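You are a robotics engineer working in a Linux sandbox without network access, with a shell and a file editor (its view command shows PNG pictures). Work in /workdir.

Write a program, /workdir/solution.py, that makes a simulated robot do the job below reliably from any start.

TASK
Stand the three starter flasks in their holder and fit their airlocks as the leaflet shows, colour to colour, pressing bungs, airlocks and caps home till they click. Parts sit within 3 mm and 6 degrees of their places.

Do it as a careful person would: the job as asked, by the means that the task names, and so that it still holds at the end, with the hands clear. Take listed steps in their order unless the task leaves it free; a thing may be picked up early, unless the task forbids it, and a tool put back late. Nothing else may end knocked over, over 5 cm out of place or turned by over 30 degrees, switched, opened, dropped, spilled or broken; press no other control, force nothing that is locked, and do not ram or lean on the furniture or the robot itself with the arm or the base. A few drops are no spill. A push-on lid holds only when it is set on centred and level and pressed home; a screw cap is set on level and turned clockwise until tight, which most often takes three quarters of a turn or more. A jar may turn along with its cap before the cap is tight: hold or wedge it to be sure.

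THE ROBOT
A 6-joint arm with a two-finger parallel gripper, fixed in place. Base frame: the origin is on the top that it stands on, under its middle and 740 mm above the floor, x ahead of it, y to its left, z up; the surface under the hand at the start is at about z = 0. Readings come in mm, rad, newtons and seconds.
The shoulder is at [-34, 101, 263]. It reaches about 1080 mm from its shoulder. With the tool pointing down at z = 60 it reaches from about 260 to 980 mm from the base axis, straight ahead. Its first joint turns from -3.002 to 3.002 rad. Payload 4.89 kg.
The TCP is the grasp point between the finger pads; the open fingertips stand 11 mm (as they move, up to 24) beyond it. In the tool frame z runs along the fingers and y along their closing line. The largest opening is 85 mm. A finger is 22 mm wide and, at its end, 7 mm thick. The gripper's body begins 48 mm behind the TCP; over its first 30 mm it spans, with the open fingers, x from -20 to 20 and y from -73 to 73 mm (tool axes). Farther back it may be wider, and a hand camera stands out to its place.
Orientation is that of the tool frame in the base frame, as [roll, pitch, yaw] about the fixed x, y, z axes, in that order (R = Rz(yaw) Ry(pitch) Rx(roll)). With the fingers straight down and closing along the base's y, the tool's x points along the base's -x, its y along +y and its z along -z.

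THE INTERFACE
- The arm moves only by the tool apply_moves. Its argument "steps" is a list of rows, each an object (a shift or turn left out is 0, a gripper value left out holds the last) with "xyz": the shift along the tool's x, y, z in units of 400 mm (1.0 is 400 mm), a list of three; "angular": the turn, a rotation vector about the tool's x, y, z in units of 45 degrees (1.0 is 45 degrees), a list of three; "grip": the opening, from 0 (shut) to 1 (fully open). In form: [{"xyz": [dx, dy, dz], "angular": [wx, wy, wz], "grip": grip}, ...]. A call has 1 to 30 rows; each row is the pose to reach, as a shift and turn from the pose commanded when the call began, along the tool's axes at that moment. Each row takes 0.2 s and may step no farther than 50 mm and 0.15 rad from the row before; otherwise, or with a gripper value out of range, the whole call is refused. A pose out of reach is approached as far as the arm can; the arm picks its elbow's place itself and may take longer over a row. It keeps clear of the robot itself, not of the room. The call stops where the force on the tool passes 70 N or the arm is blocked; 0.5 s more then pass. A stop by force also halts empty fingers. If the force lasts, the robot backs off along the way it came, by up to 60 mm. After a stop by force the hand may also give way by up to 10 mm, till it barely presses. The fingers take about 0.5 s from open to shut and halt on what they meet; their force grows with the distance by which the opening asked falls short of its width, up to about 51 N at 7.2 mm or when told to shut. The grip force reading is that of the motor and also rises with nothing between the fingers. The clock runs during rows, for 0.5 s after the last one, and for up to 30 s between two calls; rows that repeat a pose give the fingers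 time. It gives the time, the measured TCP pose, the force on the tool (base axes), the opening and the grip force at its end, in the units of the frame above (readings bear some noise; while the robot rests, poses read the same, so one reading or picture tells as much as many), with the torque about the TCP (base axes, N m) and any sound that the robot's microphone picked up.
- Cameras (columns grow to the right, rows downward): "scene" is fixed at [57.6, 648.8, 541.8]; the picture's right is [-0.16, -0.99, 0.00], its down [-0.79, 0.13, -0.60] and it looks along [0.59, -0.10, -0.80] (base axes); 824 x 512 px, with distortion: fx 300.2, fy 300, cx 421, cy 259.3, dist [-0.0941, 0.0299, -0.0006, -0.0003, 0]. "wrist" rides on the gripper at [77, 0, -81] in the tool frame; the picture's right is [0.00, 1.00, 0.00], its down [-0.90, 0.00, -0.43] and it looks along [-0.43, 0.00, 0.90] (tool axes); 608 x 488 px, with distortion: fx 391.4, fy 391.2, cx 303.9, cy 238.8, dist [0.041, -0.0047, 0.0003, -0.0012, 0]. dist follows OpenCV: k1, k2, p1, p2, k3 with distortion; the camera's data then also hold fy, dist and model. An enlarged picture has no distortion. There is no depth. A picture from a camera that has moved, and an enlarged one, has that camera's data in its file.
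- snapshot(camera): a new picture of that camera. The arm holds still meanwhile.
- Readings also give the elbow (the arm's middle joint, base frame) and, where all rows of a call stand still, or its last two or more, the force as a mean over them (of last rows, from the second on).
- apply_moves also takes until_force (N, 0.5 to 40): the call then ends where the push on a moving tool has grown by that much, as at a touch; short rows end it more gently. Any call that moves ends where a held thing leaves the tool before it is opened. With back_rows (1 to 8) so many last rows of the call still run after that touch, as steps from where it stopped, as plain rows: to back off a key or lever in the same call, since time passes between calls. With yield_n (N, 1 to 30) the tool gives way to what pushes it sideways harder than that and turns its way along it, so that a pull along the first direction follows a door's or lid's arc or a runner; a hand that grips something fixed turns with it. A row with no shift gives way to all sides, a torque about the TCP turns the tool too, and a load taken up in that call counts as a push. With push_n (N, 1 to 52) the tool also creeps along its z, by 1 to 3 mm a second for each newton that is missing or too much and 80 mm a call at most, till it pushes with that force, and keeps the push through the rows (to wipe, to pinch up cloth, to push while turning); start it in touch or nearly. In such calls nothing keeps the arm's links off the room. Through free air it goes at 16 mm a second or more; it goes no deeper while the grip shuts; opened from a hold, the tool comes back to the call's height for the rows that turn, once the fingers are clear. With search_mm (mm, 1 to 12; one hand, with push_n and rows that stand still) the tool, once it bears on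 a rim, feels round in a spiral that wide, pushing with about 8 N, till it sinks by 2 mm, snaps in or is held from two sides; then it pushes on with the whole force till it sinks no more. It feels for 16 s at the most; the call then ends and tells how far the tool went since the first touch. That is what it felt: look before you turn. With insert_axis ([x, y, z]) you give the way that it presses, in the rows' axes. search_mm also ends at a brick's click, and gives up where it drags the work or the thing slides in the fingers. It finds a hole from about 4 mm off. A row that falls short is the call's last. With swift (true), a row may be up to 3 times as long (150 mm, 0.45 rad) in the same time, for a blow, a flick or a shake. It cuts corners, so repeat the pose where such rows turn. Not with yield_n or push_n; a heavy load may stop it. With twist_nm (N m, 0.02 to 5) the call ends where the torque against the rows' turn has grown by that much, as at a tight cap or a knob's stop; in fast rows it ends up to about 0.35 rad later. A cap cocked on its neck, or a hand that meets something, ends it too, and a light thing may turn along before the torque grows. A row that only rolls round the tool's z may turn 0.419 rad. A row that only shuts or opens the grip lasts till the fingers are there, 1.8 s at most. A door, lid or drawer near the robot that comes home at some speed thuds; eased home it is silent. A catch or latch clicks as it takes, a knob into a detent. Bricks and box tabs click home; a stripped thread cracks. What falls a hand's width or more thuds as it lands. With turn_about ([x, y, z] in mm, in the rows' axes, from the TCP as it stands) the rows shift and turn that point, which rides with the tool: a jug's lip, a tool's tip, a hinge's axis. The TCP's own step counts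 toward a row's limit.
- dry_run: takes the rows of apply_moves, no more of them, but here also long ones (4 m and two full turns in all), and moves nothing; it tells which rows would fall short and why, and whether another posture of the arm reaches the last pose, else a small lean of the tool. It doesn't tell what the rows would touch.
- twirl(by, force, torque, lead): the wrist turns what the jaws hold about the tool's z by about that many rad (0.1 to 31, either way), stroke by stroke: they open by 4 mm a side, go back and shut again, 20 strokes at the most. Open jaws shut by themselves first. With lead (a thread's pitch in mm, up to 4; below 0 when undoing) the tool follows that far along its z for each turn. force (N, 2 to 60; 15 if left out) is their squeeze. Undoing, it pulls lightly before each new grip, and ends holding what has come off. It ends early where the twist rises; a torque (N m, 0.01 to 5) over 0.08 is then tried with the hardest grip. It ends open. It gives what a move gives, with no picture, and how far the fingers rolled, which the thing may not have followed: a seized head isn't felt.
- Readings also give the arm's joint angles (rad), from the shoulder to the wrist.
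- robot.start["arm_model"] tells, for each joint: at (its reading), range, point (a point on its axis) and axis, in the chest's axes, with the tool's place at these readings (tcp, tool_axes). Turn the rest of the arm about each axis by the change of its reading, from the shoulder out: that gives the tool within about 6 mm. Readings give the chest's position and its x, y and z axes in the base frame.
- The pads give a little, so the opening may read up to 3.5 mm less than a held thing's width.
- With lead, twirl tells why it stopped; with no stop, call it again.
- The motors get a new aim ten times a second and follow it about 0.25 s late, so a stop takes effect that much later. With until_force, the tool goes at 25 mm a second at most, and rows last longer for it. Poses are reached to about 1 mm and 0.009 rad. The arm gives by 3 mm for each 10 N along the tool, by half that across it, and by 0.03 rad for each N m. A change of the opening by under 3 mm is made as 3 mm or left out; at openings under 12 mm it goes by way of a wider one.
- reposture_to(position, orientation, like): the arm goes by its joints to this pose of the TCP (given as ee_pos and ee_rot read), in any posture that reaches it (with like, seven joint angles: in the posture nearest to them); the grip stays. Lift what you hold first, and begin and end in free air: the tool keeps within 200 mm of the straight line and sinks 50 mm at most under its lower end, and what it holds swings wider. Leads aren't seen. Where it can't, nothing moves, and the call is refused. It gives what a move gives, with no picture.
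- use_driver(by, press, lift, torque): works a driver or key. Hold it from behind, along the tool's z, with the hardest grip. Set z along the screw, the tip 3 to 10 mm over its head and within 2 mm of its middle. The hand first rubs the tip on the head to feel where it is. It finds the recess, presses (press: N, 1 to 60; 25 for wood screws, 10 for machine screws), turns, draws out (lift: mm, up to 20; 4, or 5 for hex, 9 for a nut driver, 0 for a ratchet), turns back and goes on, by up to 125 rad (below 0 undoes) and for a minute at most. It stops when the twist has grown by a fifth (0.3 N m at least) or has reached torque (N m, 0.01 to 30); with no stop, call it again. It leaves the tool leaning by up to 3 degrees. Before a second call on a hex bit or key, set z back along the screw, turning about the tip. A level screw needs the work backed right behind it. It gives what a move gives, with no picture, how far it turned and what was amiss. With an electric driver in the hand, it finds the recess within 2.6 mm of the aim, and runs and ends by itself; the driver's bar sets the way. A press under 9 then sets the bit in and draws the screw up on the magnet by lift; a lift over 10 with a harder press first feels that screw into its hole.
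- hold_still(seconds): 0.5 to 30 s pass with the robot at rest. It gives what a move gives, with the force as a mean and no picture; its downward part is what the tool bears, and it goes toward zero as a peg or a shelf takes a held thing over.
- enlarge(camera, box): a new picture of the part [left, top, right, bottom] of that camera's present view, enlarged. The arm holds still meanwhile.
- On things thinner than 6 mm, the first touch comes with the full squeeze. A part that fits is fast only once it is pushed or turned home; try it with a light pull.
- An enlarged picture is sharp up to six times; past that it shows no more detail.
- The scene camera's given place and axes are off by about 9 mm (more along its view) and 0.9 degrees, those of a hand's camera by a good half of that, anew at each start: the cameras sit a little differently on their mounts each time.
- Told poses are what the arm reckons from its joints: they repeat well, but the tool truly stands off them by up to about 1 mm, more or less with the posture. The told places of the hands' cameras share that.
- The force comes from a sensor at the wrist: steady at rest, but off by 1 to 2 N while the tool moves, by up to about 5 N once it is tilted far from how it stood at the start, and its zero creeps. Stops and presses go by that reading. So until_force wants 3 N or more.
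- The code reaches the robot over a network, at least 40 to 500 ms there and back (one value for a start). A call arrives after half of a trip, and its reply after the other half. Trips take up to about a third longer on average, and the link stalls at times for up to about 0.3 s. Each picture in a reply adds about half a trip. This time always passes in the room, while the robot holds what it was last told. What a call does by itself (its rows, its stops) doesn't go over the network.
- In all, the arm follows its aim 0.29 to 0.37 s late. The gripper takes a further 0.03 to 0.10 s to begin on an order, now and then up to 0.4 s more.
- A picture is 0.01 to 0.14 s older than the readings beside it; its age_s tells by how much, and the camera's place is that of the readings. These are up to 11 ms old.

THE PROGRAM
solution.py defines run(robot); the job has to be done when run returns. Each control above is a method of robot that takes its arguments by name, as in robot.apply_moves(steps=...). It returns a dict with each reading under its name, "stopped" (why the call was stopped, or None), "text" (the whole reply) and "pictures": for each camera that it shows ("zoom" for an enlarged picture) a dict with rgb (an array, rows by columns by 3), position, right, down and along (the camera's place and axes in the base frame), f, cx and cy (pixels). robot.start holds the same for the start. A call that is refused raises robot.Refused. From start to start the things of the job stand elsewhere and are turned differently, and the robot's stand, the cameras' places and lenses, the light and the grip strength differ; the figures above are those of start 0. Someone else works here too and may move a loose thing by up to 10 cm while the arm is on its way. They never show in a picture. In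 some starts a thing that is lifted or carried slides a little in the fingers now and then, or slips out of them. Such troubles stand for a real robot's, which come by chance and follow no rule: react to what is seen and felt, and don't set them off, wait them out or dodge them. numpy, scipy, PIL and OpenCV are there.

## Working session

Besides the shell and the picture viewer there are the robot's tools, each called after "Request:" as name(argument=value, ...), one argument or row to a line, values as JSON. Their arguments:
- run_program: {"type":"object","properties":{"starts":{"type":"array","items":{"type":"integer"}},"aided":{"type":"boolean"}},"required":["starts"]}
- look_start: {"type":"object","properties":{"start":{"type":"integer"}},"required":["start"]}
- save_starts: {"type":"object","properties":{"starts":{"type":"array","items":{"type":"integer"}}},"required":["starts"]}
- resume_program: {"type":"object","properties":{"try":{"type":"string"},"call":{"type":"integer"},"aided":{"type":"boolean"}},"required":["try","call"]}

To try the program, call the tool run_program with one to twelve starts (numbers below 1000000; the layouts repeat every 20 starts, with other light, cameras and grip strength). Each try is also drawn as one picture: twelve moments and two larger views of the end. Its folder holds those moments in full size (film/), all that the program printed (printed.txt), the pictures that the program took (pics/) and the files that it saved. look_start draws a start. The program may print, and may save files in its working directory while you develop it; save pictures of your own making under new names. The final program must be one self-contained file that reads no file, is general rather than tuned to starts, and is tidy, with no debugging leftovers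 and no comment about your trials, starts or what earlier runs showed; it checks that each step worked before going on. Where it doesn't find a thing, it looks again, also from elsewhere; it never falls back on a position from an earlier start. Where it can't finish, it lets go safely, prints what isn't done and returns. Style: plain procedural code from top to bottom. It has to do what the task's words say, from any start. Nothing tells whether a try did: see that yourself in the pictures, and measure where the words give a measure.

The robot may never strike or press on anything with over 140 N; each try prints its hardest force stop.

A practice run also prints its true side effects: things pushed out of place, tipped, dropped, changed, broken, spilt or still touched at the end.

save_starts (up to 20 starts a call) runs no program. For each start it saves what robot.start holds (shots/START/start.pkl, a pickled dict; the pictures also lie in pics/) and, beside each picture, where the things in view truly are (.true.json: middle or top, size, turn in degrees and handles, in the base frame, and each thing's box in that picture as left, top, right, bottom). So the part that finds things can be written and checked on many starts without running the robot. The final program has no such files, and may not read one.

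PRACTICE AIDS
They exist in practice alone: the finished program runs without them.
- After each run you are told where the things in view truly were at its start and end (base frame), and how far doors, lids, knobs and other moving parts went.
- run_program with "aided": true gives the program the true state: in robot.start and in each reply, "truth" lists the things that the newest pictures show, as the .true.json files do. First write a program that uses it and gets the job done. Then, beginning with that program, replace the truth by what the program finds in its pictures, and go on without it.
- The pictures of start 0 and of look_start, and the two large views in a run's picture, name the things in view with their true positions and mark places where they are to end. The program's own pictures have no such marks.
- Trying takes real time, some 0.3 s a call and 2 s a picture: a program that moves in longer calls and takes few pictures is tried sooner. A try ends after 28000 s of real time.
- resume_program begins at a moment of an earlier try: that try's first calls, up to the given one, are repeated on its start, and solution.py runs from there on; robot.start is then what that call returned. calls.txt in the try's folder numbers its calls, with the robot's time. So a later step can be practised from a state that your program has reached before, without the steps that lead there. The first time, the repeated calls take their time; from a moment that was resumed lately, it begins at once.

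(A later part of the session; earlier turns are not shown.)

Request:
run_program(
  starts=[1209,1150,1151,1152,1153,1154,1155,1156,1157,1158,1159,1269],
  aided=true,
)

```text
start 1209: the program ran to its end; ended at 1263 s after 757 calls; force stops 0; side effects: none; picture: runs/111_start1209/film.png
truly, at the start (base frame, mm): red taped flask middle [904.0, -85.0, 70.0], turned -175.0 degrees; white airlock bell middle [525.0, -476.0, 21.0], turned -167.0 degrees; yellow taped flask middle [1037.0, -117.0, 70.0], turned 100.0 degrees; white airlock bell middle [748.0, -169.0, 21.0], turned -38.0 degrees; blue taped flask middle [1069.0, -354.0, 70.0], turned -149.0 degrees; white airlock bell middle [501.0, -253.0, 21.0], turned -67.0 degrees; red bung middle [653.0, -303.0, 16.0], turned 33.0 degrees; red banded airlock middle [484.0, -562.0, 17.0], turned -3.0 degrees; red dust cap middle [665.0, -598.0, 6.0], turned -126.0 degrees; yellow bung middle [699.0, -95.0, 16.0], turned 103.0 degrees; yellow banded airlock middle [717.0, -383.0, 17.0], turned -153.0 degrees; yellow dust cap middle [847.0, -357.0, 6.0], turned 3.0 degrees; blue bung middle [552.0, -53.0, 16.0], turned -100.0 degrees; blue banded airlock middle [924.0, -418.0, 17.0], turned 167.0 degrees; blue dust cap middle [555.0, -344.0, 6.0], turned 172.0 degrees
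truly, at the end (base frame, mm): red taped flask middle [967.0, -256.0, 76.0], turned -146.0 degrees; white airlock bell middle [966.0, -255.0, 185.0], turned 122.0 degrees; yellow taped flask middle [857.0, -259.0, 79.0], turned 151.0 degrees; white airlock bell middle [660.0, -78.0, 21.0], turned -30.0 degrees; blue taped flask middle [752.0, -258.0, 76.0], turned -59.0 degrees; white airlock bell middle [851.0, -267.0, 187.0], turned -48.0 degrees; red bung middle [967.0, -256.0, 142.0], turned -71.0 degrees; red banded airlock middle [967.0, -256.0, 177.0], turned 126.0 degrees; red dust cap middle [782.0, -555.0, 9.0], turned -82.0 degrees; yellow bung middle [853.0, -263.0, 144.0], turned 93.0 degrees; yellow banded airlock middle [851.0, -265.0, 179.0], turned 114.0 degrees; yellow dust cap middle [847.0, -357.0, 6.0], turned 3.0 degrees; blue bung middle [552.0, -53.0, 16.0], turned -100.0 degrees; blue banded airlock middle [924.0, -418.0, 17.0], turned 167.0 degrees; blue dust cap middle [555.0, -344.0, 6.0], turned 172.0 degrees
blue bung: it was not found
blue bung: it was not found
blue bung: it was not found
blue flask: it slipped from the fingers
blue bung: it was not found
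blue bung: it was not found
blue bung: it was not found
blue bung: it was not found
blue bung: it was not found
blue bung: it was not found
blue bung: it was not found
bell: it is not to be seen in its place
bell: there is no room to take it
bell: there is no room to take it
bell: there is no room to take it
bell: the fingers did not take it
bell: the fingers did not take it
red cap: the arm was stopped on its way (stopped in row 11: the held thing left the tool; the commanded pose is now the measured one)
red cap: it was not found
red cap: it was not found
red cap: it was not found
red cap: it was not found
red cap: it was not found
red cap: it was not found
red cap: it was not found
red cap: it was not found
red cap: it was not found
END red tilt 0 [6.0, 146.0] centre in holder [-0.3 -1.2 76. ] est [ 1.4 -0.5 76.1]
END yellow tilt 5 [5.0, 152.0] centre in holder [ 1.7  1.8 79. ] est [ 3.3  2.5 78.4]
END blue tilt 0 [6.0, 146.0] centre in holder [-1.3  0.9 76. ] est [ 0.2  1.9 75.8]
cpu 171
Not done: blue bung, blue airlock, yellow bell, blue bell, red cap, yellow cap, blue cap
The yellow flask leans by 4.7 degrees in its pocket; its middle is 4.8 mm off its place.

start 1150: the program ran to its end; ended at 623 s after 342 calls; force stops 0; side effects: none; picture: runs/111_start1150/film.png
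truly, at the start (base frame, mm): red taped flask middle [304.0, 443.0, 70.0], turned 93.0 degrees; white airlock bell middle [-56.0, 524.0, 21.0], turned 15.0 degrees; yellow taped flask middle [12.0, 327.0, 70.0], turned -66.0 degrees; white airlock bell middle [258.0, 526.0, 21.0], turned 175.0 degrees; blue taped flask middle [134.0, 177.0, 70.0], turned -128.0 degrees; white airlock bell middle [202.0, 786.0, 21.0], turned 157.0 degrees; red bung middle [105.0, 769.0, 16.0], turned -169.0 degrees; red banded airlock middle [-27.0, 973.0, 17.0], turned 84.0 degrees; red dust cap middle [-21.0, 625.0, 6.0], turned -84.0 degrees; yellow bung middle [313.0, 661.0, 16.0], turned -79.0 degrees; yellow banded airlock middle [2.0, 537.0, 17.0], turned -3.0 degrees; yellow dust cap middle [408.0, 827.0, 6.0], turned -82.0 degrees; blue bung middle [64.0, 659.0, 16.0], turned 140.0 degrees; blue banded airlock middle [308.0, 764.0, 17.0], turned -62.0 degrees; blue dust cap middle [234.0, 907.0, 6.0], turned 92.0 degrees
truly, at the end (base frame, mm): red taped flask middle [142.0, 432.0, 76.0], turned 106.0 degrees; white airlock bell middle [140.0, 432.0, 185.0], turned -22.0 degrees; yellow taped flask middle [141.0, 543.0, 78.0], turned -31.0 degrees; white airlock bell middle [143.0, 649.0, 185.0], turned 170.0 degrees; blue taped flask middle [143.0, 648.0, 76.0], turned 124.0 degrees; white airlock bell middle [135.0, 549.0, 187.0], turned 155.0 degrees; red bung middle [142.0, 432.0, 142.0], turned 179.0 degrees; red banded airlock middle [142.0, 432.0, 177.0], turned -14.0 degrees; red dust cap middle [142.0, 432.0, 221.0], turned -129.0 degrees; yellow bung middle [137.0, 547.0, 144.0], turned -64.0 degrees; yellow banded airlock middle [136.0, 549.0, 179.0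], turned 0.0 degrees; yellow dust cap middle [133.0, 551.0, 223.0], turned -75.0 degrees; blue bung middle [143.0, 648.0, 142.0], turned 134.0 degrees; blue banded airlock middle [143.0, 648.0, 177.0], turned 13.0 degrees; blue dust cap middle [143.0, 648.0, 221.0], turned 40.0 degrees; airlock leaflet middle [-191.0, 473.0, 133.0], turned 88.0 degrees
END red tilt 0 [6.0, 146.0] centre in holder [ 0.9 -0.4 76. ] est [ 0.4  0.7 75.8]
END yellow tilt 4 [5.0, 152.0] centre in holder [ 3.9  0.6 78. ] est [ 3.7  2.  78.6]
END blue tilt 0 [6.0, 146.0] centre in holder [ 0.9 -1.4 76. ] est [ 0.1  0.  76.1]
cpu 82
All three flasks stand in the holder with their airlocks fitted.
The yellow flask leans by 4.6 degrees in its pocket; its middle is 4.9 mm off its place.

start 1151: the program ran to its end; ended at 719 s after 350 calls; force stops 0; side effects: none; picture: runs/111_start1151/film.png
truly, at the start (base frame, mm): red taped flask middle [344.0, 290.0, 70.0], turned 133.0 degrees; white airlock bell middle [422.0, 858.0, 21.0], turned -48.0 degrees; yellow taped flask middle [208.0, 281.0, 70.0], turned -107.0 degrees; white airlock bell middle [356.0, 524.0, 21.0], turned 24.0 degrees; blue taped flask middle [89.0, 414.0, 70.0], turned -64.0 degrees; white airlock bell middle [145.0, 758.0, 21.0], turned 144.0 degrees; red bung middle [273.0, 769.0, 16.0], turned 57.0 degrees; red banded airlock middle [297.0, 848.0, 17.0], turned 89.0 degrees; red dust cap middle [489.0, 768.0, 6.0], turned -154.0 degrees; yellow bung middle [126.0, 697.0, 16.0], turned -120.0 degrees; yellow banded airlock middle [240.0, 539.0, 26.0], turned -22.0 degrees; yellow dust cap middle [192.0, 846.0, 6.0], turned -81.0 degrees; blue bung middle [261.0, 942.0, 16.0],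 turned 147.0 degrees; blue banded airlock middle [165.0, 627.0, 24.0], turned 104.0 degrees; blue dust cap middle [406.0, 655.0, 6.0], turned -141.0 degrees
truly, at the end (base frame, mm): red taped flask middle [242.0, 432.0, 76.0], turned 153.0 degrees; white airlock bell middle [233.0, 549.0, 187.0], turned 7.0 degrees; yellow taped flask middle [239.0, 544.0, 78.0], turned -144.0 degrees; white airlock bell middle [241.0, 648.0, 185.0], turned 46.0 degrees; blue taped flask middle [241.0, 648.0, 76.0], turned -104.0 degrees; white airlock bell middle [243.0, 432.0, 185.0], turned 147.0 degrees; red bung middle [242.0, 432.0, 142.0], turned 39.0 degrees; red banded airlock middle [242.0, 432.0, 177.0], turned 33.0 degrees; red dust cap middle [242.0, 432.0, 221.0], turned -160.0 degrees; yellow bung middle [236.0, 547.0, 144.0], turned -128.0 degrees; yellow banded airlock middle [234.0, 549.0, 179.0], turned -154.0 degrees; yellow dust cap middle [232.0, 552.0, 223.0], turned -58.0 degrees; blue bung middle [241.0, 648.0, 142.0], turned -125.0 degrees; blue banded airlock middle [241.0, 648.0, 177.0], turned 15.0 degrees; blue dust cap middle [241.0, 648.0, 221.0], turned -125.0 degrees
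END red tilt 0 [6.0, 146.0] centre in holder [ 0.2 -0.2 76. ] est [ 0.8 -1.3 75.7]
END yellow tilt 4 [5.0, 152.0] centre in holder [ 4.2  2.5 78. ] est [ 4.9  0.9 78.5]
END blue tilt 0 [6.0, 146.0] centre in holder [ 0.2  0.2 76. ] est [ 0.6 -0.6 75.5]
cpu 90
All three flasks stand in the holder with their airlocks fitted.
The yellow flask leans by 4.4 degrees in its pocket; its middle is 5.6 mm off its place.

start 1152: the program ran to its end; ended at 529 s after 321 calls; force stops 0; side effects: none; picture: runs/111_start1152/film.png
truly, at the start (base frame, mm): red taped flask middle [379.0, -129.0, 70.0], turned -18.0 degrees; white airlock bell middle [247.0, -755.0, 21.0], turned 67.0 degrees; yellow taped flask middle [389.0, -364.0, 70.0], turned -9.0 degrees; white airlock bell middle [555.0, -692.0, 21.0], turned 112.0 degrees; blue taped flask middle [109.0, -275.0, 70.0], turned 76.0 degrees; white airlock bell middle [360.0, -470.0, 21.0], turned 0.0 degrees; red bung middle [501.0, -645.0, 16.0], turned 103.0 degrees; red banded airlock middle [215.0, -705.0, 17.0], turned -89.0 degrees; red dust cap middle [374.0, -264.0, 6.0], turned -159.0 degrees; yellow bung middle [218.0, -599.0, 16.0], turned -172.0 degrees; yellow banded airlock middle [414.0, -496.0, 17.0], turned -34.0 degrees; yellow dust cap middle [298.0, -605.0, 6.0], turned -103.0 degrees; blue bung middle [93.0, -720.0, 16.0], turned 92.0 degrees; blue banded airlock middle [327.0, -710.0, 17.0], turned -108.0 degrees; blue dust cap middle [113.0, -420.0, 6.0], turned 2.0 degrees
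truly, at the end (base frame, mm): red taped flask middle [255.0, -232.0, 76.0], turned 47.0 degrees; white airlock bell middle [264.0, -351.0, 187.0], turned 79.0 degrees; yellow taped flask middle [258.0, -344.0, 78.0], turned -31.0 degrees; white airlock bell middle [257.0, -448.0, 185.0], turned 89.0 degrees; blue taped flask middle [257.0, -448.0, 76.0], turned 125.0 degrees; white airlock bell middle [255.0, -232.0, 185.0], turned 4.0 degrees; red bung middle [255.0, -232.0, 142.0], turned 76.0 degrees; red banded airlock middle [255.0, -232.0, 177.0], turned 16.0 degrees; red dust cap middle [255.0, -232.0, 221.0], turned -158.0 degrees; yellow bung middle [261.0, -348.0, 144.0], turned -161.0 degrees; yellow banded airlock middle [263.0, -350.0, 179.0], turned -151.0 degrees; yellow dust cap middle [265.0, -353.0, 223.0], turned -140.0 degrees; blue bung middle [257.0, -448.0, 142.0], turned 111.0 degrees; blue banded airlock middle [257.0, -448.0, 177.0], turned -114.0 degrees; blue dust cap middle [257.0, -448.0, 221.0], turned 24.0 degrees; airlock leaflet middle [592.0, -291.0, 133.0], turned -88.0 degrees
END red tilt 0 [6.0, 146.0] centre in holder [-0.1 -1.6 76. ] est [ 0.9 -1.6 76. ]
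END yellow tilt 4 [4.0, 153.0] centre in holder [ 4.   1.2 78. ] est [ 4.7  0.4 78.3]
END blue tilt 0 [6.0, 146.0] centre in holder [-0.  -0.1 76. ] est [ 0.9  0.3 75.9]
cpu 89
All three flasks stand in the holder with their airlocks fitted.
The yellow flask leans by 4.6 degrees in its pocket; its middle is 5.2 mm off its place.

start 1153: the program ran to its end; ended at 612 s after 317 calls; force stops 0; side effects: none; picture: runs/111_start1153/film.png
truly, at the start (base frame, mm): red taped flask middle [454.0, -373.0, 70.0], turned 126.0 degrees; white airlock bell middle [853.0, -164.0, 21.0], turned 16.0 degrees; yellow taped flask middle [347.0, -58.0, 70.0], turned 53.0 degrees; white airlock bell middle [583.0, -59.0, 21.0], turned -167.0 degrees; blue taped flask middle [249.0, -245.0, 70.0], turned -23.0 degrees; white airlock bell middle [861.0, -274.0, 21.0], turned 100.0 degrees; red bung middle [680.0, -389.0, 16.0], turned 139.0 degrees; red banded airlock middle [658.0, -45.0, 17.0], turned -41.0 degrees; red dust cap middle [663.0, -299.0, 6.0], turned -72.0 degrees; yellow bung middle [824.0, -409.0, 16.0], turned 103.0 degrees; yellow banded airlock middle [691.0, -133.0, 17.0], turned 74.0 degrees; yellow dust cap middle [779.0, -340.0, 6.0], turned 35.0 degrees; blue bung middle [728.0, -211.0, 16.0], turned -170.0 degrees; blue banded airlock middle [806.0, -90.0, 17.0], turned 172.0 degrees; blue dust cap middle [841.0, 59.0, 6.0], turned -59.0 degrees; airlock leaflet middle [487.0, 129.0, 133.0], turned -4.0 degrees
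truly, at the end (base frame, mm): red taped flask middle [381.0, -194.0, 76.0], turned 131.0 degrees; white airlock bell middle [499.0, -184.0, 187.0], turned 7.0 degrees; yellow taped flask middle [493.0, -191.0, 78.0], turned -31.0 degrees; white airlock bell middle [380.0, -195.0, 185.0], turned 79.0 degrees; blue taped flask middle [598.0, -193.0, 76.0], turned 55.0 degrees; white airlock bell middle [597.0, -191.0, 185.0], turned 81.0 degrees; red bung middle [381.0, -194.0, 142.0], turned 94.0 degrees; red banded airlock middle [381.0, -194.0, 177.0], turned -132.0 degrees; red dust cap middle [381.0, -194.0, 221.0], turned -65.0 degrees; yellow bung middle [497.0, -187.0, 144.0], turned 102.0 degrees; yellow banded airlock middle [499.0, -185.0, 179.0], turned -102.0 degrees; yellow dust cap middle [501.0, -183.0, 223.0], turned 43.0 degrees; blue bung middle [598.0, -193.0, 142.0], turned -179.0 degrees; blue banded airlock middle [598.0, -193.0, 177.0], turned -133.0 degrees; blue dust cap middle [598.0, -193.0, 221.0], turned -38.0 degrees
blue flask: the arm was stopped on its way (stopped in row 1: the held thing left the tool; the commanded pose is now the measured one)
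red flask: it slipped from the fingers
END red tilt 0 [6.0, 146.0] centre in holder [-0.  -0.2 76. ] est [-1.3 -0.5 76.5]
END yellow tilt 4 [5.0, 152.0] centre in holder [ 4.   2.6 78. ] est [ 3.6  2.6 79.1]
END blue tilt 0 [6.0, 146.0] centre in holder [ 1.   0.4 76. ] est [-0.1  0.8 76.3]
cpu 103
All three flasks stand in the holder with their airlocks fitted.
The yellow flask leans by 4.4 degrees in its pocket; its middle is 5.4 mm off its place.

start 1154: the program ran to its end; ended at 668 s after 383 calls; force stops 0; side effects: none; picture: runs/111_start1154/film.png
truly, at the start (base frame, mm): red taped flask middle [280.0, 293.0, 70.0], turned -144.0 degrees; white airlock bell middle [39.0, 632.0, 21.0], turned -114.0 degrees; yellow taped flask middle [10.0, 472.0, 70.0], turned 58.0 degrees; white airlock bell middle [17.0, 562.0, 21.0], turned -154.0 degrees; blue taped flask middle [126.0, 236.0, 70.0], turned 70.0 degrees; white airlock bell middle [279.0, 775.0, 21.0], turned -34.0 degrees; red bung middle [75.0, 934.0, 16.0], turned -167.0 degrees; red banded airlock middle [164.0, 646.0, 25.0], turned -125.0 degrees; red dust cap middle [111.0, 787.0, 6.0], turned 4.0 degrees; yellow bung middle [191.0, 808.0, 16.0], turned -64.0 degrees; yellow banded airlock middle [324.0, 659.0, 17.0], turned 38.0 degrees; yellow dust cap middle [-148.0, 853.0, 6.0], turned 8.0 degrees; blue bung middle [163.0, 914.0, 16.0], turned -62.0 degrees; blue banded airlock middle [32.0, 766.0, 17.0], turned -172.0 degrees; blue dust cap middle [375.0, 812.0, 6.0], turned -44.0 degrees; airlock leaflet middle [-179.0, 493.0, 133.0], turned 95.0 degrees
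truly, at the end (base frame, mm): red taped flask middle [144.0, 433.0, 76.0], turned -128.0 degrees; white airlock bell middle [138.0, 552.0, 187.0], turned -114.0 degrees; yellow taped flask middle [142.0, 544.0, 78.0], turned 59.0 degrees; white airlock bell middle [143.0, 433.0, 185.0], turned 180.0 degrees; blue taped flask middle [143.0, 648.0, 76.0], turned 148.0 degrees; white airlock bell middle [143.0, 647.0, 185.0], turned -14.0 degrees; red bung middle [144.0, 433.0, 142.0], turned 88.0 degrees; red banded airlock middle [144.0, 433.0, 177.0], turned -100.0 degrees; red dust cap middle [144.0, 433.0, 221.0], turned -11.0 degrees; yellow bung middle [140.0, 549.0, 144.0], turned -66.0 degrees; yellow banded airlock middle [139.0, 551.0, 179.0], turned -14.0 degrees; yellow dust cap middle [137.0, 555.0, 223.0], turned -14.0 degrees; blue bung middle [143.0, 648.0, 142.0], turned -117.0 degrees; blue banded airlock middle [143.0, 648.0, 177.0], turned 18.0 degrees; blue dust cap middle [143.0, 648.0, 221.0], turned -36.0 degrees; airlock leaflet middle [-179.0, 493.0, 133.0], turned 95.0 degrees
END red tilt 0 [6.0, 146.0] centre in holder [-0.2 -2.5 76. ] est [ 1.  -1.2 76. ]
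END yellow tilt 5 [4.0, 153.0] centre in holder [ 2.8 -0.1 78. ] est [ 4.8  0.5 78.9]
END blue tilt 0 [6.0, 146.0] centre in holder [-1.2 -0.7 76. ] est [ 0.4  1.2 76.3]
cpu 98
All three flasks stand in the holder with their airlocks fitted.
The yellow flask leans by 4.4 degrees in its pocket; its middle is 5.6 mm off its place.

start 1155: the program ran to its end; ended at 618 s after 400 calls; force stops 0; side effects: none; picture: runs/111_start1155/film.png
truly, at the start (base frame, mm): red taped flask middle [447.0, 385.0, 70.0], turned -64.0 degrees; white airlock bell middle [138.0, 962.0, 21.0], turned 99.0 degrees; yellow taped flask middle [118.0, 437.0, 70.0], turned 105.0 degrees; white airlock bell middle [333.0, 545.0, 21.0], turned -144.0 degrees; blue taped flask middle [267.0, 169.0, 70.0], turned 116.0 degrees; white airlock bell middle [105.0, 707.0, 21.0], turned -54.0 degrees; red bung middle [185.0, 845.0, 16.0], turned -90.0 degrees; red banded airlock middle [-33.0, 869.0, 17.0], turned -174.0 degrees; red dust cap middle [109.0, 623.0, 6.0], turned -146.0 degrees; yellow bung middle [318.0, 917.0, 16.0], turned 63.0 degrees; yellow banded airlock middle [231.0, 630.0, 25.0], turned 110.0 degrees; yellow dust cap middle [164.0, 778.0, 6.0], turned -161.0 degrees; blue bung middle [124.0, 539.0, 16.0], turned 143.0 degrees; blue banded airlock middle [352.0, 779.0, 17.0], turned 113.0 degrees; blue dust cap middle [446.0, 836.0, 6.0], turned -22.0 degrees; airlock leaflet middle [-76.0, 520.0, 133.0], turned 86.0 degrees
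truly, at the end (base frame, mm): red taped flask middle [243.0, 432.0, 76.0], turned -44.0 degrees; white airlock bell middle [235.0, 550.0, 187.0], turned 44.0 degrees; yellow taped flask middle [241.0, 544.0, 78.0], turned 104.0 degrees; white airlock bell middle [243.0, 648.0, 185.0], turned -132.0 degrees; blue taped flask middle [242.0, 649.0, 76.0], turned -145.0 degrees; white airlock bell middle [243.0, 432.0, 185.0], turned -99.0 degrees; red bung middle [243.0, 432.0, 142.0], turned -113.0 degrees; red banded airlock middle [243.0, 432.0, 177.0], turned 33.0 degrees; red dust cap middle [243.0, 432.0, 221.0], turned 177.0 degrees; yellow bung middle [238.0, 548.0, 144.0], turned 108.0 degrees; yellow banded airlock middle [237.0, 550.0, 179.0], turned -29.0 degrees; yellow dust cap middle [235.0, 553.0, 223.0], turned -161.0 degrees; blue bung middle [242.0, 649.0, 142.0], turned 134.0 degrees; blue banded airlock middle [242.0, 649.0, 177.0], turned -9.0 degrees; blue dust cap middle [242.0, 649.0, 221.0], turned 38.0 degrees
END red tilt 0 [6.0, 146.0] centre in holder [ 1.2  0.7 76. ] est [ 0.6 -0.  75.8]
END yellow tilt 4 [4.0, 152.0] centre in holder [ 5.2  2.5 78. ] est [ 4.2  0.8 78.8]
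END blue tilt 0 [6.0, 146.0] centre in holder [ 2.2  1.3 76. ] est [ 1.   0.4 75.7]
cpu 89
All three flasks stand in the holder with their airlocks fitted.
The yellow flask leans by 4.5 degrees in its pocket; its middle is 5.1 mm off its place.

start 1156: the program ran to its end; ended at 543 s after 337 calls; force stops 0; side effects: none; picture: runs/111_start1156/film.png
truly, at the start (base frame, mm): red taped flask middle [373.0, 252.0, 70.0], turned -106.0 degrees; white airlock bell middle [109.0, 917.0, 21.0], turned 95.0 degrees; yellow taped flask middle [49.0, 553.0, 70.0], turned 83.0 degrees; white airlock bell middle [16.0, 691.0, 21.0], turned -10.0 degrees; blue taped flask middle [52.0, 396.0, 70.0], turned -71.0 degrees; white airlock bell middle [262.0, 860.0, 21.0], turned -73.0 degrees; red bung middle [71.0, 651.0, 16.0], turned 25.0 degrees; red banded airlock middle [114.0, 837.0, 17.0], turned -87.0 degrees; red dust cap middle [310.0, 620.0, 6.0], turned 147.0 degrees; yellow bung middle [132.0, 778.0, 16.0], turned -10.0 degrees; yellow banded airlock middle [70.0, 717.0, 17.0], turned 92.0 degrees; yellow dust cap middle [297.0, 743.0, 6.0], turned -147.0 degrees; blue bung middle [410.0, 943.0, 16.0], turned -180.0 degrees; blue banded airlock middle [237.0, 807.0, 17.0], turned 125.0 degrees; blue dust cap middle [103.0, 873.0, 6.0], turned -86.0 degrees; long dip tube middle [256.0, -108.0, 128.0], turned 90.0 degrees
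truly, at the end (base frame, mm): red taped flask middle [194.0, 431.0, 76.0], turned -72.0 degrees; white airlock bell middle [185.0, 551.0, 187.0], turned 88.0 degrees; yellow taped flask middle [191.0, 543.0, 78.0], turned 59.0 degrees; white airlock bell middle [193.0, 431.0, 185.0], turned -23.0 degrees; blue taped flask middle [193.0, 647.0, 76.0], turned -83.0 degrees; white airlock bell middle [193.0, 648.0, 185.0], turned -70.0 degrees; red bung middle [194.0, 431.0, 142.0], turned 0.0 degrees; red banded airlock middle [194.0, 431.0, 177.0], turned 63.0 degrees; red dust cap middle [194.0, 431.0, 221.0], turned 177.0 degrees; yellow bung middle [188.0, 547.0, 144.0], turned -15.0 degrees; yellow banded airlock middle [186.0, 549.0, 179.0], turned -3.0 degrees; yellow dust cap middle [184.0, 552.0, 223.0], turned -152.0 degrees; blue bung middle [193.0, 647.0, 142.0], turned 63.0 degrees; blue banded airlock middle [193.0, 647.0, 177.0], turned 167.0 degrees; blue dust cap middle [193.0, 647.0, 221.0], turned -145.0 degrees; airlock leaflet middle [-144.0, 507.0, 133.0], turned 92.0 degrees
yellow flask: it slipped from the fingers
END red tilt 0 [6.0, 146.0] centre in holder [ 0.2 -1.5 76. ] est [-0.3 -1.7 76.2]
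END yellow tilt 4 [5.0, 152.0] centre in holder [ 4.2  1.7 78. ] est [ 3.8  1.  78.7]
END blue tilt 0 [6.0, 146.0] centre in holder [ 0.2 -0.  76. ] est [-0.2 -0.1 75.9]
cpu 83
All three flasks stand in the holder with their airlocks fitted.
The yellow flask leans by 4.6 degrees in its pocket; its middle is 4.8 mm off its place.

start 1157: the program ran to its end; ended at 603 s after 315 calls; force stops 0; side effects: none; picture: runs/111_start1157/film.png
truly, at the start (base frame, mm): red taped flask middle [-6.0, 394.0, 70.0], turned 9.0 degrees; white airlock bell middle [337.0, 773.0, 21.0], turned -2.0 degrees; yellow taped flask middle [129.0, 314.0, 70.0], turned 72.0 degrees; white airlock bell middle [174.0, 932.0, 21.0], turned -174.0 degrees; blue taped flask middle [-34.0, 225.0, 70.0], turned 94.0 degrees; white airlock bell middle [229.0, 754.0, 21.0], turned 131.0 degrees; red bung middle [169.0, 875.0, 16.0], turned 176.0 degrees; red banded airlock middle [58.0, 655.0, 17.0], turned 155.0 degrees; red dust cap middle [-22.0, 587.0, 6.0], turned -170.0 degrees; yellow bung middle [121.0, 803.0, 16.0], turned -29.0 degrees; yellow banded airlock middle [-41.0, 717.0, 17.0], turned 71.0 degrees; yellow dust cap middle [385.0, 655.0, 6.0], turned 56.0 degrees; blue bung middle [232.0, 452.0, 16.0], turned -45.0 degrees; blue banded airlock middle [-11.0, 496.0, 17.0], turned -22.0 degrees; blue dust cap middle [-200.0, 897.0, 6.0], turned 19.0 degrees
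truly, at the end (base frame, mm): red taped flask middle [143.0, 432.0, 76.0], turned -9.0 degrees; white airlock bell middle [137.0, 550.0, 187.0], turned 9.0 degrees; yellow taped flask middle [142.0, 544.0, 78.0], turned 149.0 degrees; white airlock bell middle [143.0, 648.0, 185.0], turned 143.0 degrees; blue taped flask middle [143.0, 648.0, 76.0], turned 11.0 degrees; white airlock bell middle [143.0, 431.0, 185.0], turned 122.0 degrees; red bung middle [143.0, 432.0, 142.0], turned 169.0 degrees; red banded airlock middle [143.0, 432.0, 177.0], turned 42.0 degrees; red dust cap middle [143.0, 432.0, 221.0], turned 156.0 degrees; yellow bung middle [139.0, 548.0, 144.0], turned -35.0 degrees; yellow banded airlock middle [137.0, 550.0, 179.0], turned 1.0 degrees; yellow dust cap middle [135.0, 553.0, 223.0], turned 71.0 degrees; blue bung middle [143.0, 648.0, 142.0], turned -60.0 degrees; blue banded airlock middle [143.0, 648.0, 177.0], turned -7.0 degrees; blue dust cap middle [143.0, 648.0, 221.0], turned 71.0 degrees; airlock leaflet middle [-191.0, 540.0, 133.0], turned 90.0 degrees
END red tilt 0 [6.0, 146.0] centre in holder [ 0.3 -0.6 76. ] est [ 0.1  1.  76. ]
END yellow tilt 4 [4.0, 153.0] centre in holder [ 4.3  0.3 78. ] est [ 4.2  1.3 78.3]
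END blue tilt 0 [6.0, 146.0] centre in holder [ 0.3 -0.8 76. ] est [-0.2  0.8 76.1]
cpu 88
All three flasks stand in the holder with their airlocks fitted.
The yellow flask leans by 4.5 degrees in its pocket; its middle is 5.0 mm off its place.

start 1158: the program ran to its end; ended at 625 s after 334 calls; force stops 0; side effects: none; picture: runs/111_start1158/film.png
truly, at the start (base frame, mm): red taped flask middle [298.0, 501.0, 70.0], turned -26.0 degrees; white airlock bell middle [148.0, 751.0, 21.0], turned -94.0 degrees; yellow taped flask middle [-9.0, 361.0, 70.0], turned 6.0 degrees; white airlock bell middle [184.0, 855.0, 21.0], turned -180.0 degrees; blue taped flask middle [134.0, 172.0, 70.0], turned 64.0 degrees; white airlock bell middle [-24.0, 537.0, 21.0], turned -44.0 degrees; red bung middle [46.0, 877.0, 16.0], turned -12.0 degrees; red banded airlock middle [-164.0, 730.0, 17.0], turned 119.0 degrees; red dust cap middle [273.0, 667.0, 6.0], turned 1.0 degrees; yellow bung middle [200.0, 797.0, 16.0], turned -7.0 degrees; yellow banded airlock middle [-35.0, 832.0, 55.0], turned 95.0 degrees; yellow dust cap middle [-11.0, 606.0, 6.0], turned -39.0 degrees; blue bung middle [19.0, 474.0, 16.0], turned 95.0 degrees; blue banded airlock middle [363.0, 725.0, 17.0], turned 17.0 degrees; blue dust cap middle [276.0, 823.0, 6.0], turned -136.0 degrees; airlock stand middle [-7.0, 744.0, 18.0], turned 85.0 degrees
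truly, at the end (base frame, mm): red taped flask middle [143.0, 382.0, 76.0], turned -13.0 degrees; white airlock bell middle [143.0, 598.0, 185.0], turned -105.0 degrees; yellow taped flask middle [142.0, 494.0, 79.0], turned -10.0 degrees; white airlock bell middle [140.0, 502.0, 187.0], turned 167.0 degrees; blue taped flask middle [143.0, 598.0, 76.0], turned 122.0 degrees; white airlock bell middle [144.0, 382.0, 185.0], turned -47.0 degrees; red bung middle [143.0, 382.0, 142.0], turned -34.0 degrees; red banded airlock middle [143.0, 382.0, 177.0], turned 162.0 degrees; red dust cap middle [143.0, 382.0, 221.0], turned 3.0 degrees; yellow bung middle [140.0, 499.0, 144.0], turned -2.0 degrees; yellow banded airlock middle [139.0, 502.0, 179.0], turned 73.0 degrees; yellow dust cap middle [137.0, 505.0, 223.0], turned -47.0 degrees; blue bung middle [143.0, 598.0, 142.0], turned 90.0 degrees; blue banded airlock middle [143.0, 598.0, 177.0], turned 28.0 degrees; blue dust cap middle [143.0, 598.0, 221.0], turned -136.0 degrees
red flask: the fingers did not take it
END red tilt 0 [6.0, 146.0] centre in holder [ 0.   1.2 76. ] est [-0.  -0.  75.9]
END yellow tilt 5 [4.0, 153.0] centre in holder [ 4.   2.2 79. ] est [ 5.  -0.6 78.9]
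END blue tilt 0 [6.0, 146.0] centre in holder [ 0.   1.2 76. ] est [ 0.1 -0.  76.1]
cpu 70
All three flasks stand in the holder with their airlocks fitted.
The yellow flask leans by 4.5 degrees in its pocket; its middle is 5.8 mm off its place.

start 1159: the program ran to its end; ended at 580 s after 346 calls; force stops 0; side effects: none; picture: runs/111_start1159/film.png
truly, at the start (base frame, mm): red taped flask middle [184.0, 307.0, 70.0], turned -8.0 degrees; white airlock bell middle [147.0, 768.0, 21.0], turned -46.0 degrees; yellow taped flask middle [361.0, 371.0, 70.0], turned -40.0 degrees; white airlock bell middle [16.0, 680.0, 21.0], turned -5.0 degrees; blue taped flask middle [56.0, 205.0, 70.0], turned 127.0 degrees; white airlock bell middle [243.0, 776.0, 21.0], turned 59.0 degrees; red bung middle [434.0, 830.0, 16.0], turned 86.0 degrees; red banded airlock middle [263.0, 933.0, 17.0], turned -27.0 degrees; red dust cap middle [381.0, 551.0, 6.0], turned 50.0 degrees; yellow bung middle [328.0, 829.0, 16.0], turned -52.0 degrees; yellow banded airlock middle [107.0, 470.0, 23.0], turned 167.0 degrees; yellow dust cap middle [411.0, 710.0, 6.0], turned 67.0 degrees; blue bung middle [122.0, 925.0, 16.0], turned 131.0 degrees; blue banded airlock middle [204.0, 668.0, 25.0], turned 5.0 degrees; blue dust cap middle [-154.0, 739.0, 6.0], turned -42.0 degrees
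truly, at the end (base frame, mm): red taped flask middle [193.0, 433.0, 76.0], turned -26.0 degrees; white airlock bell middle [193.0, 648.0, 185.0], turned -48.0 degrees; yellow taped flask middle [191.0, 544.0, 79.0], turned -10.0 degrees; white airlock bell middle [194.0, 432.0, 185.0], turned -32.0 degrees; blue taped flask middle [193.0, 648.0, 76.0], turned 30.0 degrees; white airlock bell middle [186.0, 551.0, 187.0], turned 53.0 degrees; red bung middle [193.0, 433.0, 142.0], turned 29.0 degrees; red banded airlock middle [193.0, 433.0, 177.0], turned -41.0 degrees; red dust cap middle [193.0, 433.0, 221.0], turned 57.0 degrees; yellow bung middle [188.0, 548.0, 144.0], turned -43.0 degrees; yellow banded airlock middle [187.0, 550.0, 179.0], turned -23.0 degrees; yellow dust cap middle [185.0, 553.0, 223.0], turned 82.0 degrees; blue bung middle [193.0, 648.0, 142.0], turned 61.0 degrees; blue banded airlock middle [193.0, 648.0, 177.0], turned -134.0 degrees; blue dust cap middle [193.0, 648.0, 221.0], turned -26.0 degrees
END red tilt 0 [6.0, 146.0] centre in holder [ 1.3  0.5 76. ] est [ 1.1 -0.2 76.1]
END yellow tilt 5 [4.0, 153.0] centre in holder [ 4.3  2.5 79. ] est [ 3.8  1.5 78.7]
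END blue tilt 0 [6.0, 146.0] centre in holder [ 0.3  0.5 76. ] est [ 0.9 -0.  76. ]
cpu 87
All three flasks stand in the holder with their airlocks fitted.
The yellow flask leans by 4.5 degrees in its pocket; its middle is 4.9 mm off its place.

start 1269: the program ran to its end; ended at 619 s after 370 calls; force stops 0; side effects: none; picture: runs/111_start1269/film.png
truly, at the start (base frame, mm): red taped flask middle [904.0, -85.0, 70.0], turned -175.0 degrees; white airlock bell middle [525.0, -476.0, 21.0], turned -167.0 degrees; yellow taped flask middle [1037.0, -117.0, 70.0], turned 100.0 degrees; white airlock bell middle [748.0, -169.0, 21.0], turned -38.0 degrees; blue taped flask middle [1069.0, -354.0, 70.0], turned -149.0 degrees; white airlock bell middle [501.0, -253.0, 21.0], turned -67.0 degrees; red bung middle [653.0, -303.0, 16.0], turned 33.0 degrees; red banded airlock middle [484.0, -562.0, 17.0], turned -3.0 degrees; red dust cap middle [665.0, -598.0, 6.0], turned -126.0 degrees; yellow bung middle [699.0, -95.0, 16.0], turned 103.0 degrees; yellow banded airlock middle [717.0, -383.0, 17.0], turned -153.0 degrees; yellow dust cap middle [847.0, -357.0, 6.0], turned 3.0 degrees; blue bung middle [552.0, -53.0, 16.0], turned -100.0 degrees; blue banded airlock middle [924.0, -418.0, 17.0], turned 167.0 degrees; blue dust cap middle [555.0, -344.0, 6.0], turned 172.0 degrees; grain hopper middle [315.0, -322.0, 50.0], turned -90.0 degrees
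truly, at the end (base frame, mm): red taped flask middle [968.0, -257.0, 76.0], turned -75.0 degrees; white airlock bell middle [968.0, -256.0, 185.0], turned 47.0 degrees; yellow taped flask middle [857.0, -259.0, 78.0], turned 36.0 degrees; white airlock bell middle [753.0, -256.0, 185.0], turned -52.0 degrees; blue taped flask middle [752.0, -257.0, 76.0], turned -36.0 degrees; white airlock bell middle [851.0, -265.0, 187.0], turned -35.0 degrees; red bung middle [968.0, -257.0, 142.0], turned -71.0 degrees; red banded airlock middle [968.0, -257.0, 177.0], turned 113.0 degrees; red dust cap middle [968.0, -257.0, 221.0], turned -126.0 degrees; yellow bung middle [853.0, -263.0, 144.0], turned 94.0 degrees; yellow banded airlock middle [851.0, -265.0, 179.0], turned 118.0 degrees; yellow dust cap middle [849.0, -267.0, 223.0], turned 18.0 degrees; blue bung middle [752.0, -257.0, 142.0], turned -108.0 degrees; blue banded airlock middle [752.0, -257.0, 177.0], turned 135.0 degrees; blue dust cap middle [752.0, -257.0, 221.0], turned -173.0 degrees
bell: the arm was stopped on its way (stopped in row 5: the held thing left the tool; the commanded pose is now the measured one)
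bell: it is not to be seen in its place
END red tilt 0 [6.0, 146.0] centre in holder [ 1.  -0.1 76. ] est [ 0.3  0.6 76.8]
END yellow tilt 4 [5.0, 152.0] centre in holder [ 4.   1.8 78. ] est [ 3.4  2.6 78.6]
END blue tilt 0 [6.0, 146.0] centre in holder [ 1.  -0.2 76. ] est [ 0.2 -0.1 76.5]
cpu 95
All three flasks stand in the holder with their airlocks fitted.
The yellow flask leans by 4.5 degrees in its pocket; its middle is 4.9 mm off its place.
```

```bash
cd /workdir; ls; ls runs/111_start1209 | head; wc -l runs/111_start1209/full.txt; cat tmp/lib.py
```

```text
__pycache__
build.sh
dev
pics
runs
shots
solution.py
start0
tmp
calls.txt
film
film.png
full.txt
log
pics
printed.txt
solution.py
687 runs/111_start1209/full.txt
import sys,time,pickle,os
os.chdir('/workdir')
for f in ('p1_geometry','p2_motion','p3_vision','p4_plan','p5_job'): exec(compile(open(f'dev/{f}.py').read(),f'dev/{f}.py','exec'))
np.set_printoptions(precision=2,suppress=True,linewidth=200)
def reset():
    S.camera_place=np.array([76.9,-.05,-80.2]); S.camera_axes=np.array([[0,1,0],[-.9027,0,-.4303],[-.4303,0,.9027]])
    S.doubt=0; S.held=S.grasp=None; S.clicked=False; S.opening=85.
    S.fixtures, S.parts, S.faces, S.keep_out = [], [], {}, BENCH_GEAR + UNSEEN
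    S.mount, S.mount_slack, S.cast = np.zeros(6), 7.0, np.zeros(2)
    S.random = np.random.default_rng(0)
PAL=np.array([(0,0,255),(0,255,255),(255,80,0),(255,255,255),(0,120,0),(200,0,200),(0,255,0)],np.uint8)
def overlay(pic,things=None,k=1):
    numbers,faces,looks=draw(pic,known_things() if things is None else things)
    L=cv2.resize(looks[numbers].astype(np.uint8),None,fx=k,fy=k,interpolation=0)
    im=cv2.resize(np.clip(pic['rgb'][:,:,::-1],0,255).astype(np.uint8),None,fx=k,fy=k,interpolation=cv2.INTER_CUBIC)
    e=(cv2.morphologyEx(L,cv2.MORPH_GRADIENT,np.ones((2,2)))>0)
    im[e]=(0,255,0)
    return im
def maps_im(pic):
    return np.clip(pic['maps'][...,:4]@PAL[:4].astype(np.float32)+0.25*pic['rgb'][:,:,::-1],0,255).astype(np.uint8)
def mont(ims,n,path='tmp/a.png',size=None):
    ims=[cv2.resize(i,size) if size else i for i in ims]
    while len(ims)%n: ims.append(np.zeros_like(ims[0]))
    cv2.imwrite(path,np.vstack([np.hstack(ims[i:i+n]) for i in range(0,len(ims),n)]))
S.doubt=0
NAMES={'flask':'taped flask','bung':'bung','airlock':'banded airlock','bell':'bell','cap':'dust cap'}
def true_of(part,T):
    c=[t for t in T if NAMES[part['kind']] in t['name'] and (part['kind']=='bell' or part['colour'] in t['name'])]
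    return min(c,key=lambda t:np.linalg.norm(t['centre']-middle_of(part))) if c else None
def from_truth(T):
    out={}
    for t in T:
        for k,n in NAMES.items():
            if n in t['name'] and (k!='bell' or 'white' in t['name']):
                c=t['name'].split()[0]; c='red' if c=='white' else c
                if k=='airlock':
                    if t['tilt']!=90 or t['centre'][2]!=17: continue
                    a=level(np.radians(t['yaw']-90))
                else:
                    if t['tilt']>0: continue
                    a=UP
                p=new_thing(k,c,np.array(t['centre'])-a*OUTLINE[k][0][-1]/2,align(UP,a)); p['flat']=True
                out[(t['name'],tuple(t['centre']))]=p
    return list(out.values())
def load_run(run):
    reset(); L=pickle.load(open(f'runs/{run}/log.pkl','rb')); pics=[]; T=[]
    for tag,raw,S.p,S.R,S.width,tr in L:
        pics.append(prepare(raw,tag!='scene')); T+=tr or []
    fit,S.holder=find_holder(pics[:1]); pics=pics[2:]
    grid=to_world(S.holder,grid_of((-380,-300),(400,180),0,10.))
    S.cast=np.median(top_view(pics,[chroma(p) for p in pics],grid).reshape(-1,2),0)-TABLE_CHROMA
    for p in pics: classify(p,S.cast)
    o=S.holder['o']
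    fit,S.holder=find_holder(pics,o[:2]-260,o[:2]+260,4.)
    adjust(pics,[on_table(S.holder)],(14,10,6,3,2),True); S.mount_slack=2
    return pics,T
def load_pic(run,call):
    raw,st,T=pickle.load(open(f'runs/{run}/log/p{call:04d}.pkl','rb'))
    S.faces={}; vars(S).update(st)
    return classify(prepare(raw,True),S.cast),T
def crop(im,pic,P,half,k):
    c=(project(pic,P)*k).astype(int); h=int(half*k)
    im=cv2.copyMakeBorder(im,h,h,h,h,cv2.BORDER_CONSTANT)
    c=np.clip(c,0,np.array(im.shape[1::-1])-2*h)
    return im[c[1]:c[1]+2*h,c[0]:c[0]+2*h]
def rgb_im(pic,k=1): return cv2.resize(np.clip(pic['rgb'][:,:,::-1],0,255).astype(np.uint8),None,fx=k,fy=k,interpolation=cv2.INTER_CUBIC)
def fine_overlay(pic,things,k=4,reach=None):
    im=rgb_im(pic,k)
    for thing,look,outline,pts in outlines(pic,things):
        cv2.polylines(im,[np.round(((outline+0.5)*k-0.5)*16).astype(np.int32)],True,(0,255,0) if look<BARE else (0,140,0),1,cv2.LINE_AA,4)
    if reach:
        pts,n,off=find_edges(pic,draw(pic,known_things()),things,reach)
        for p in project(pic,pts)+n*off[:,None]: cv2.circle(im,tuple(np.round(((p+0.5)*k-0.5)*16).astype(int).tolist()),24,(255,0,255),-1,cv2.LINE_AA,4)
    return im
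def load_zoom(run,call):
    raw,st,T=pickle.load(open(f'runs/{run}/log/z{call:04d}.pkl','rb'))
    S.faces={}; vars(S).update(st)
    return raw,T
```

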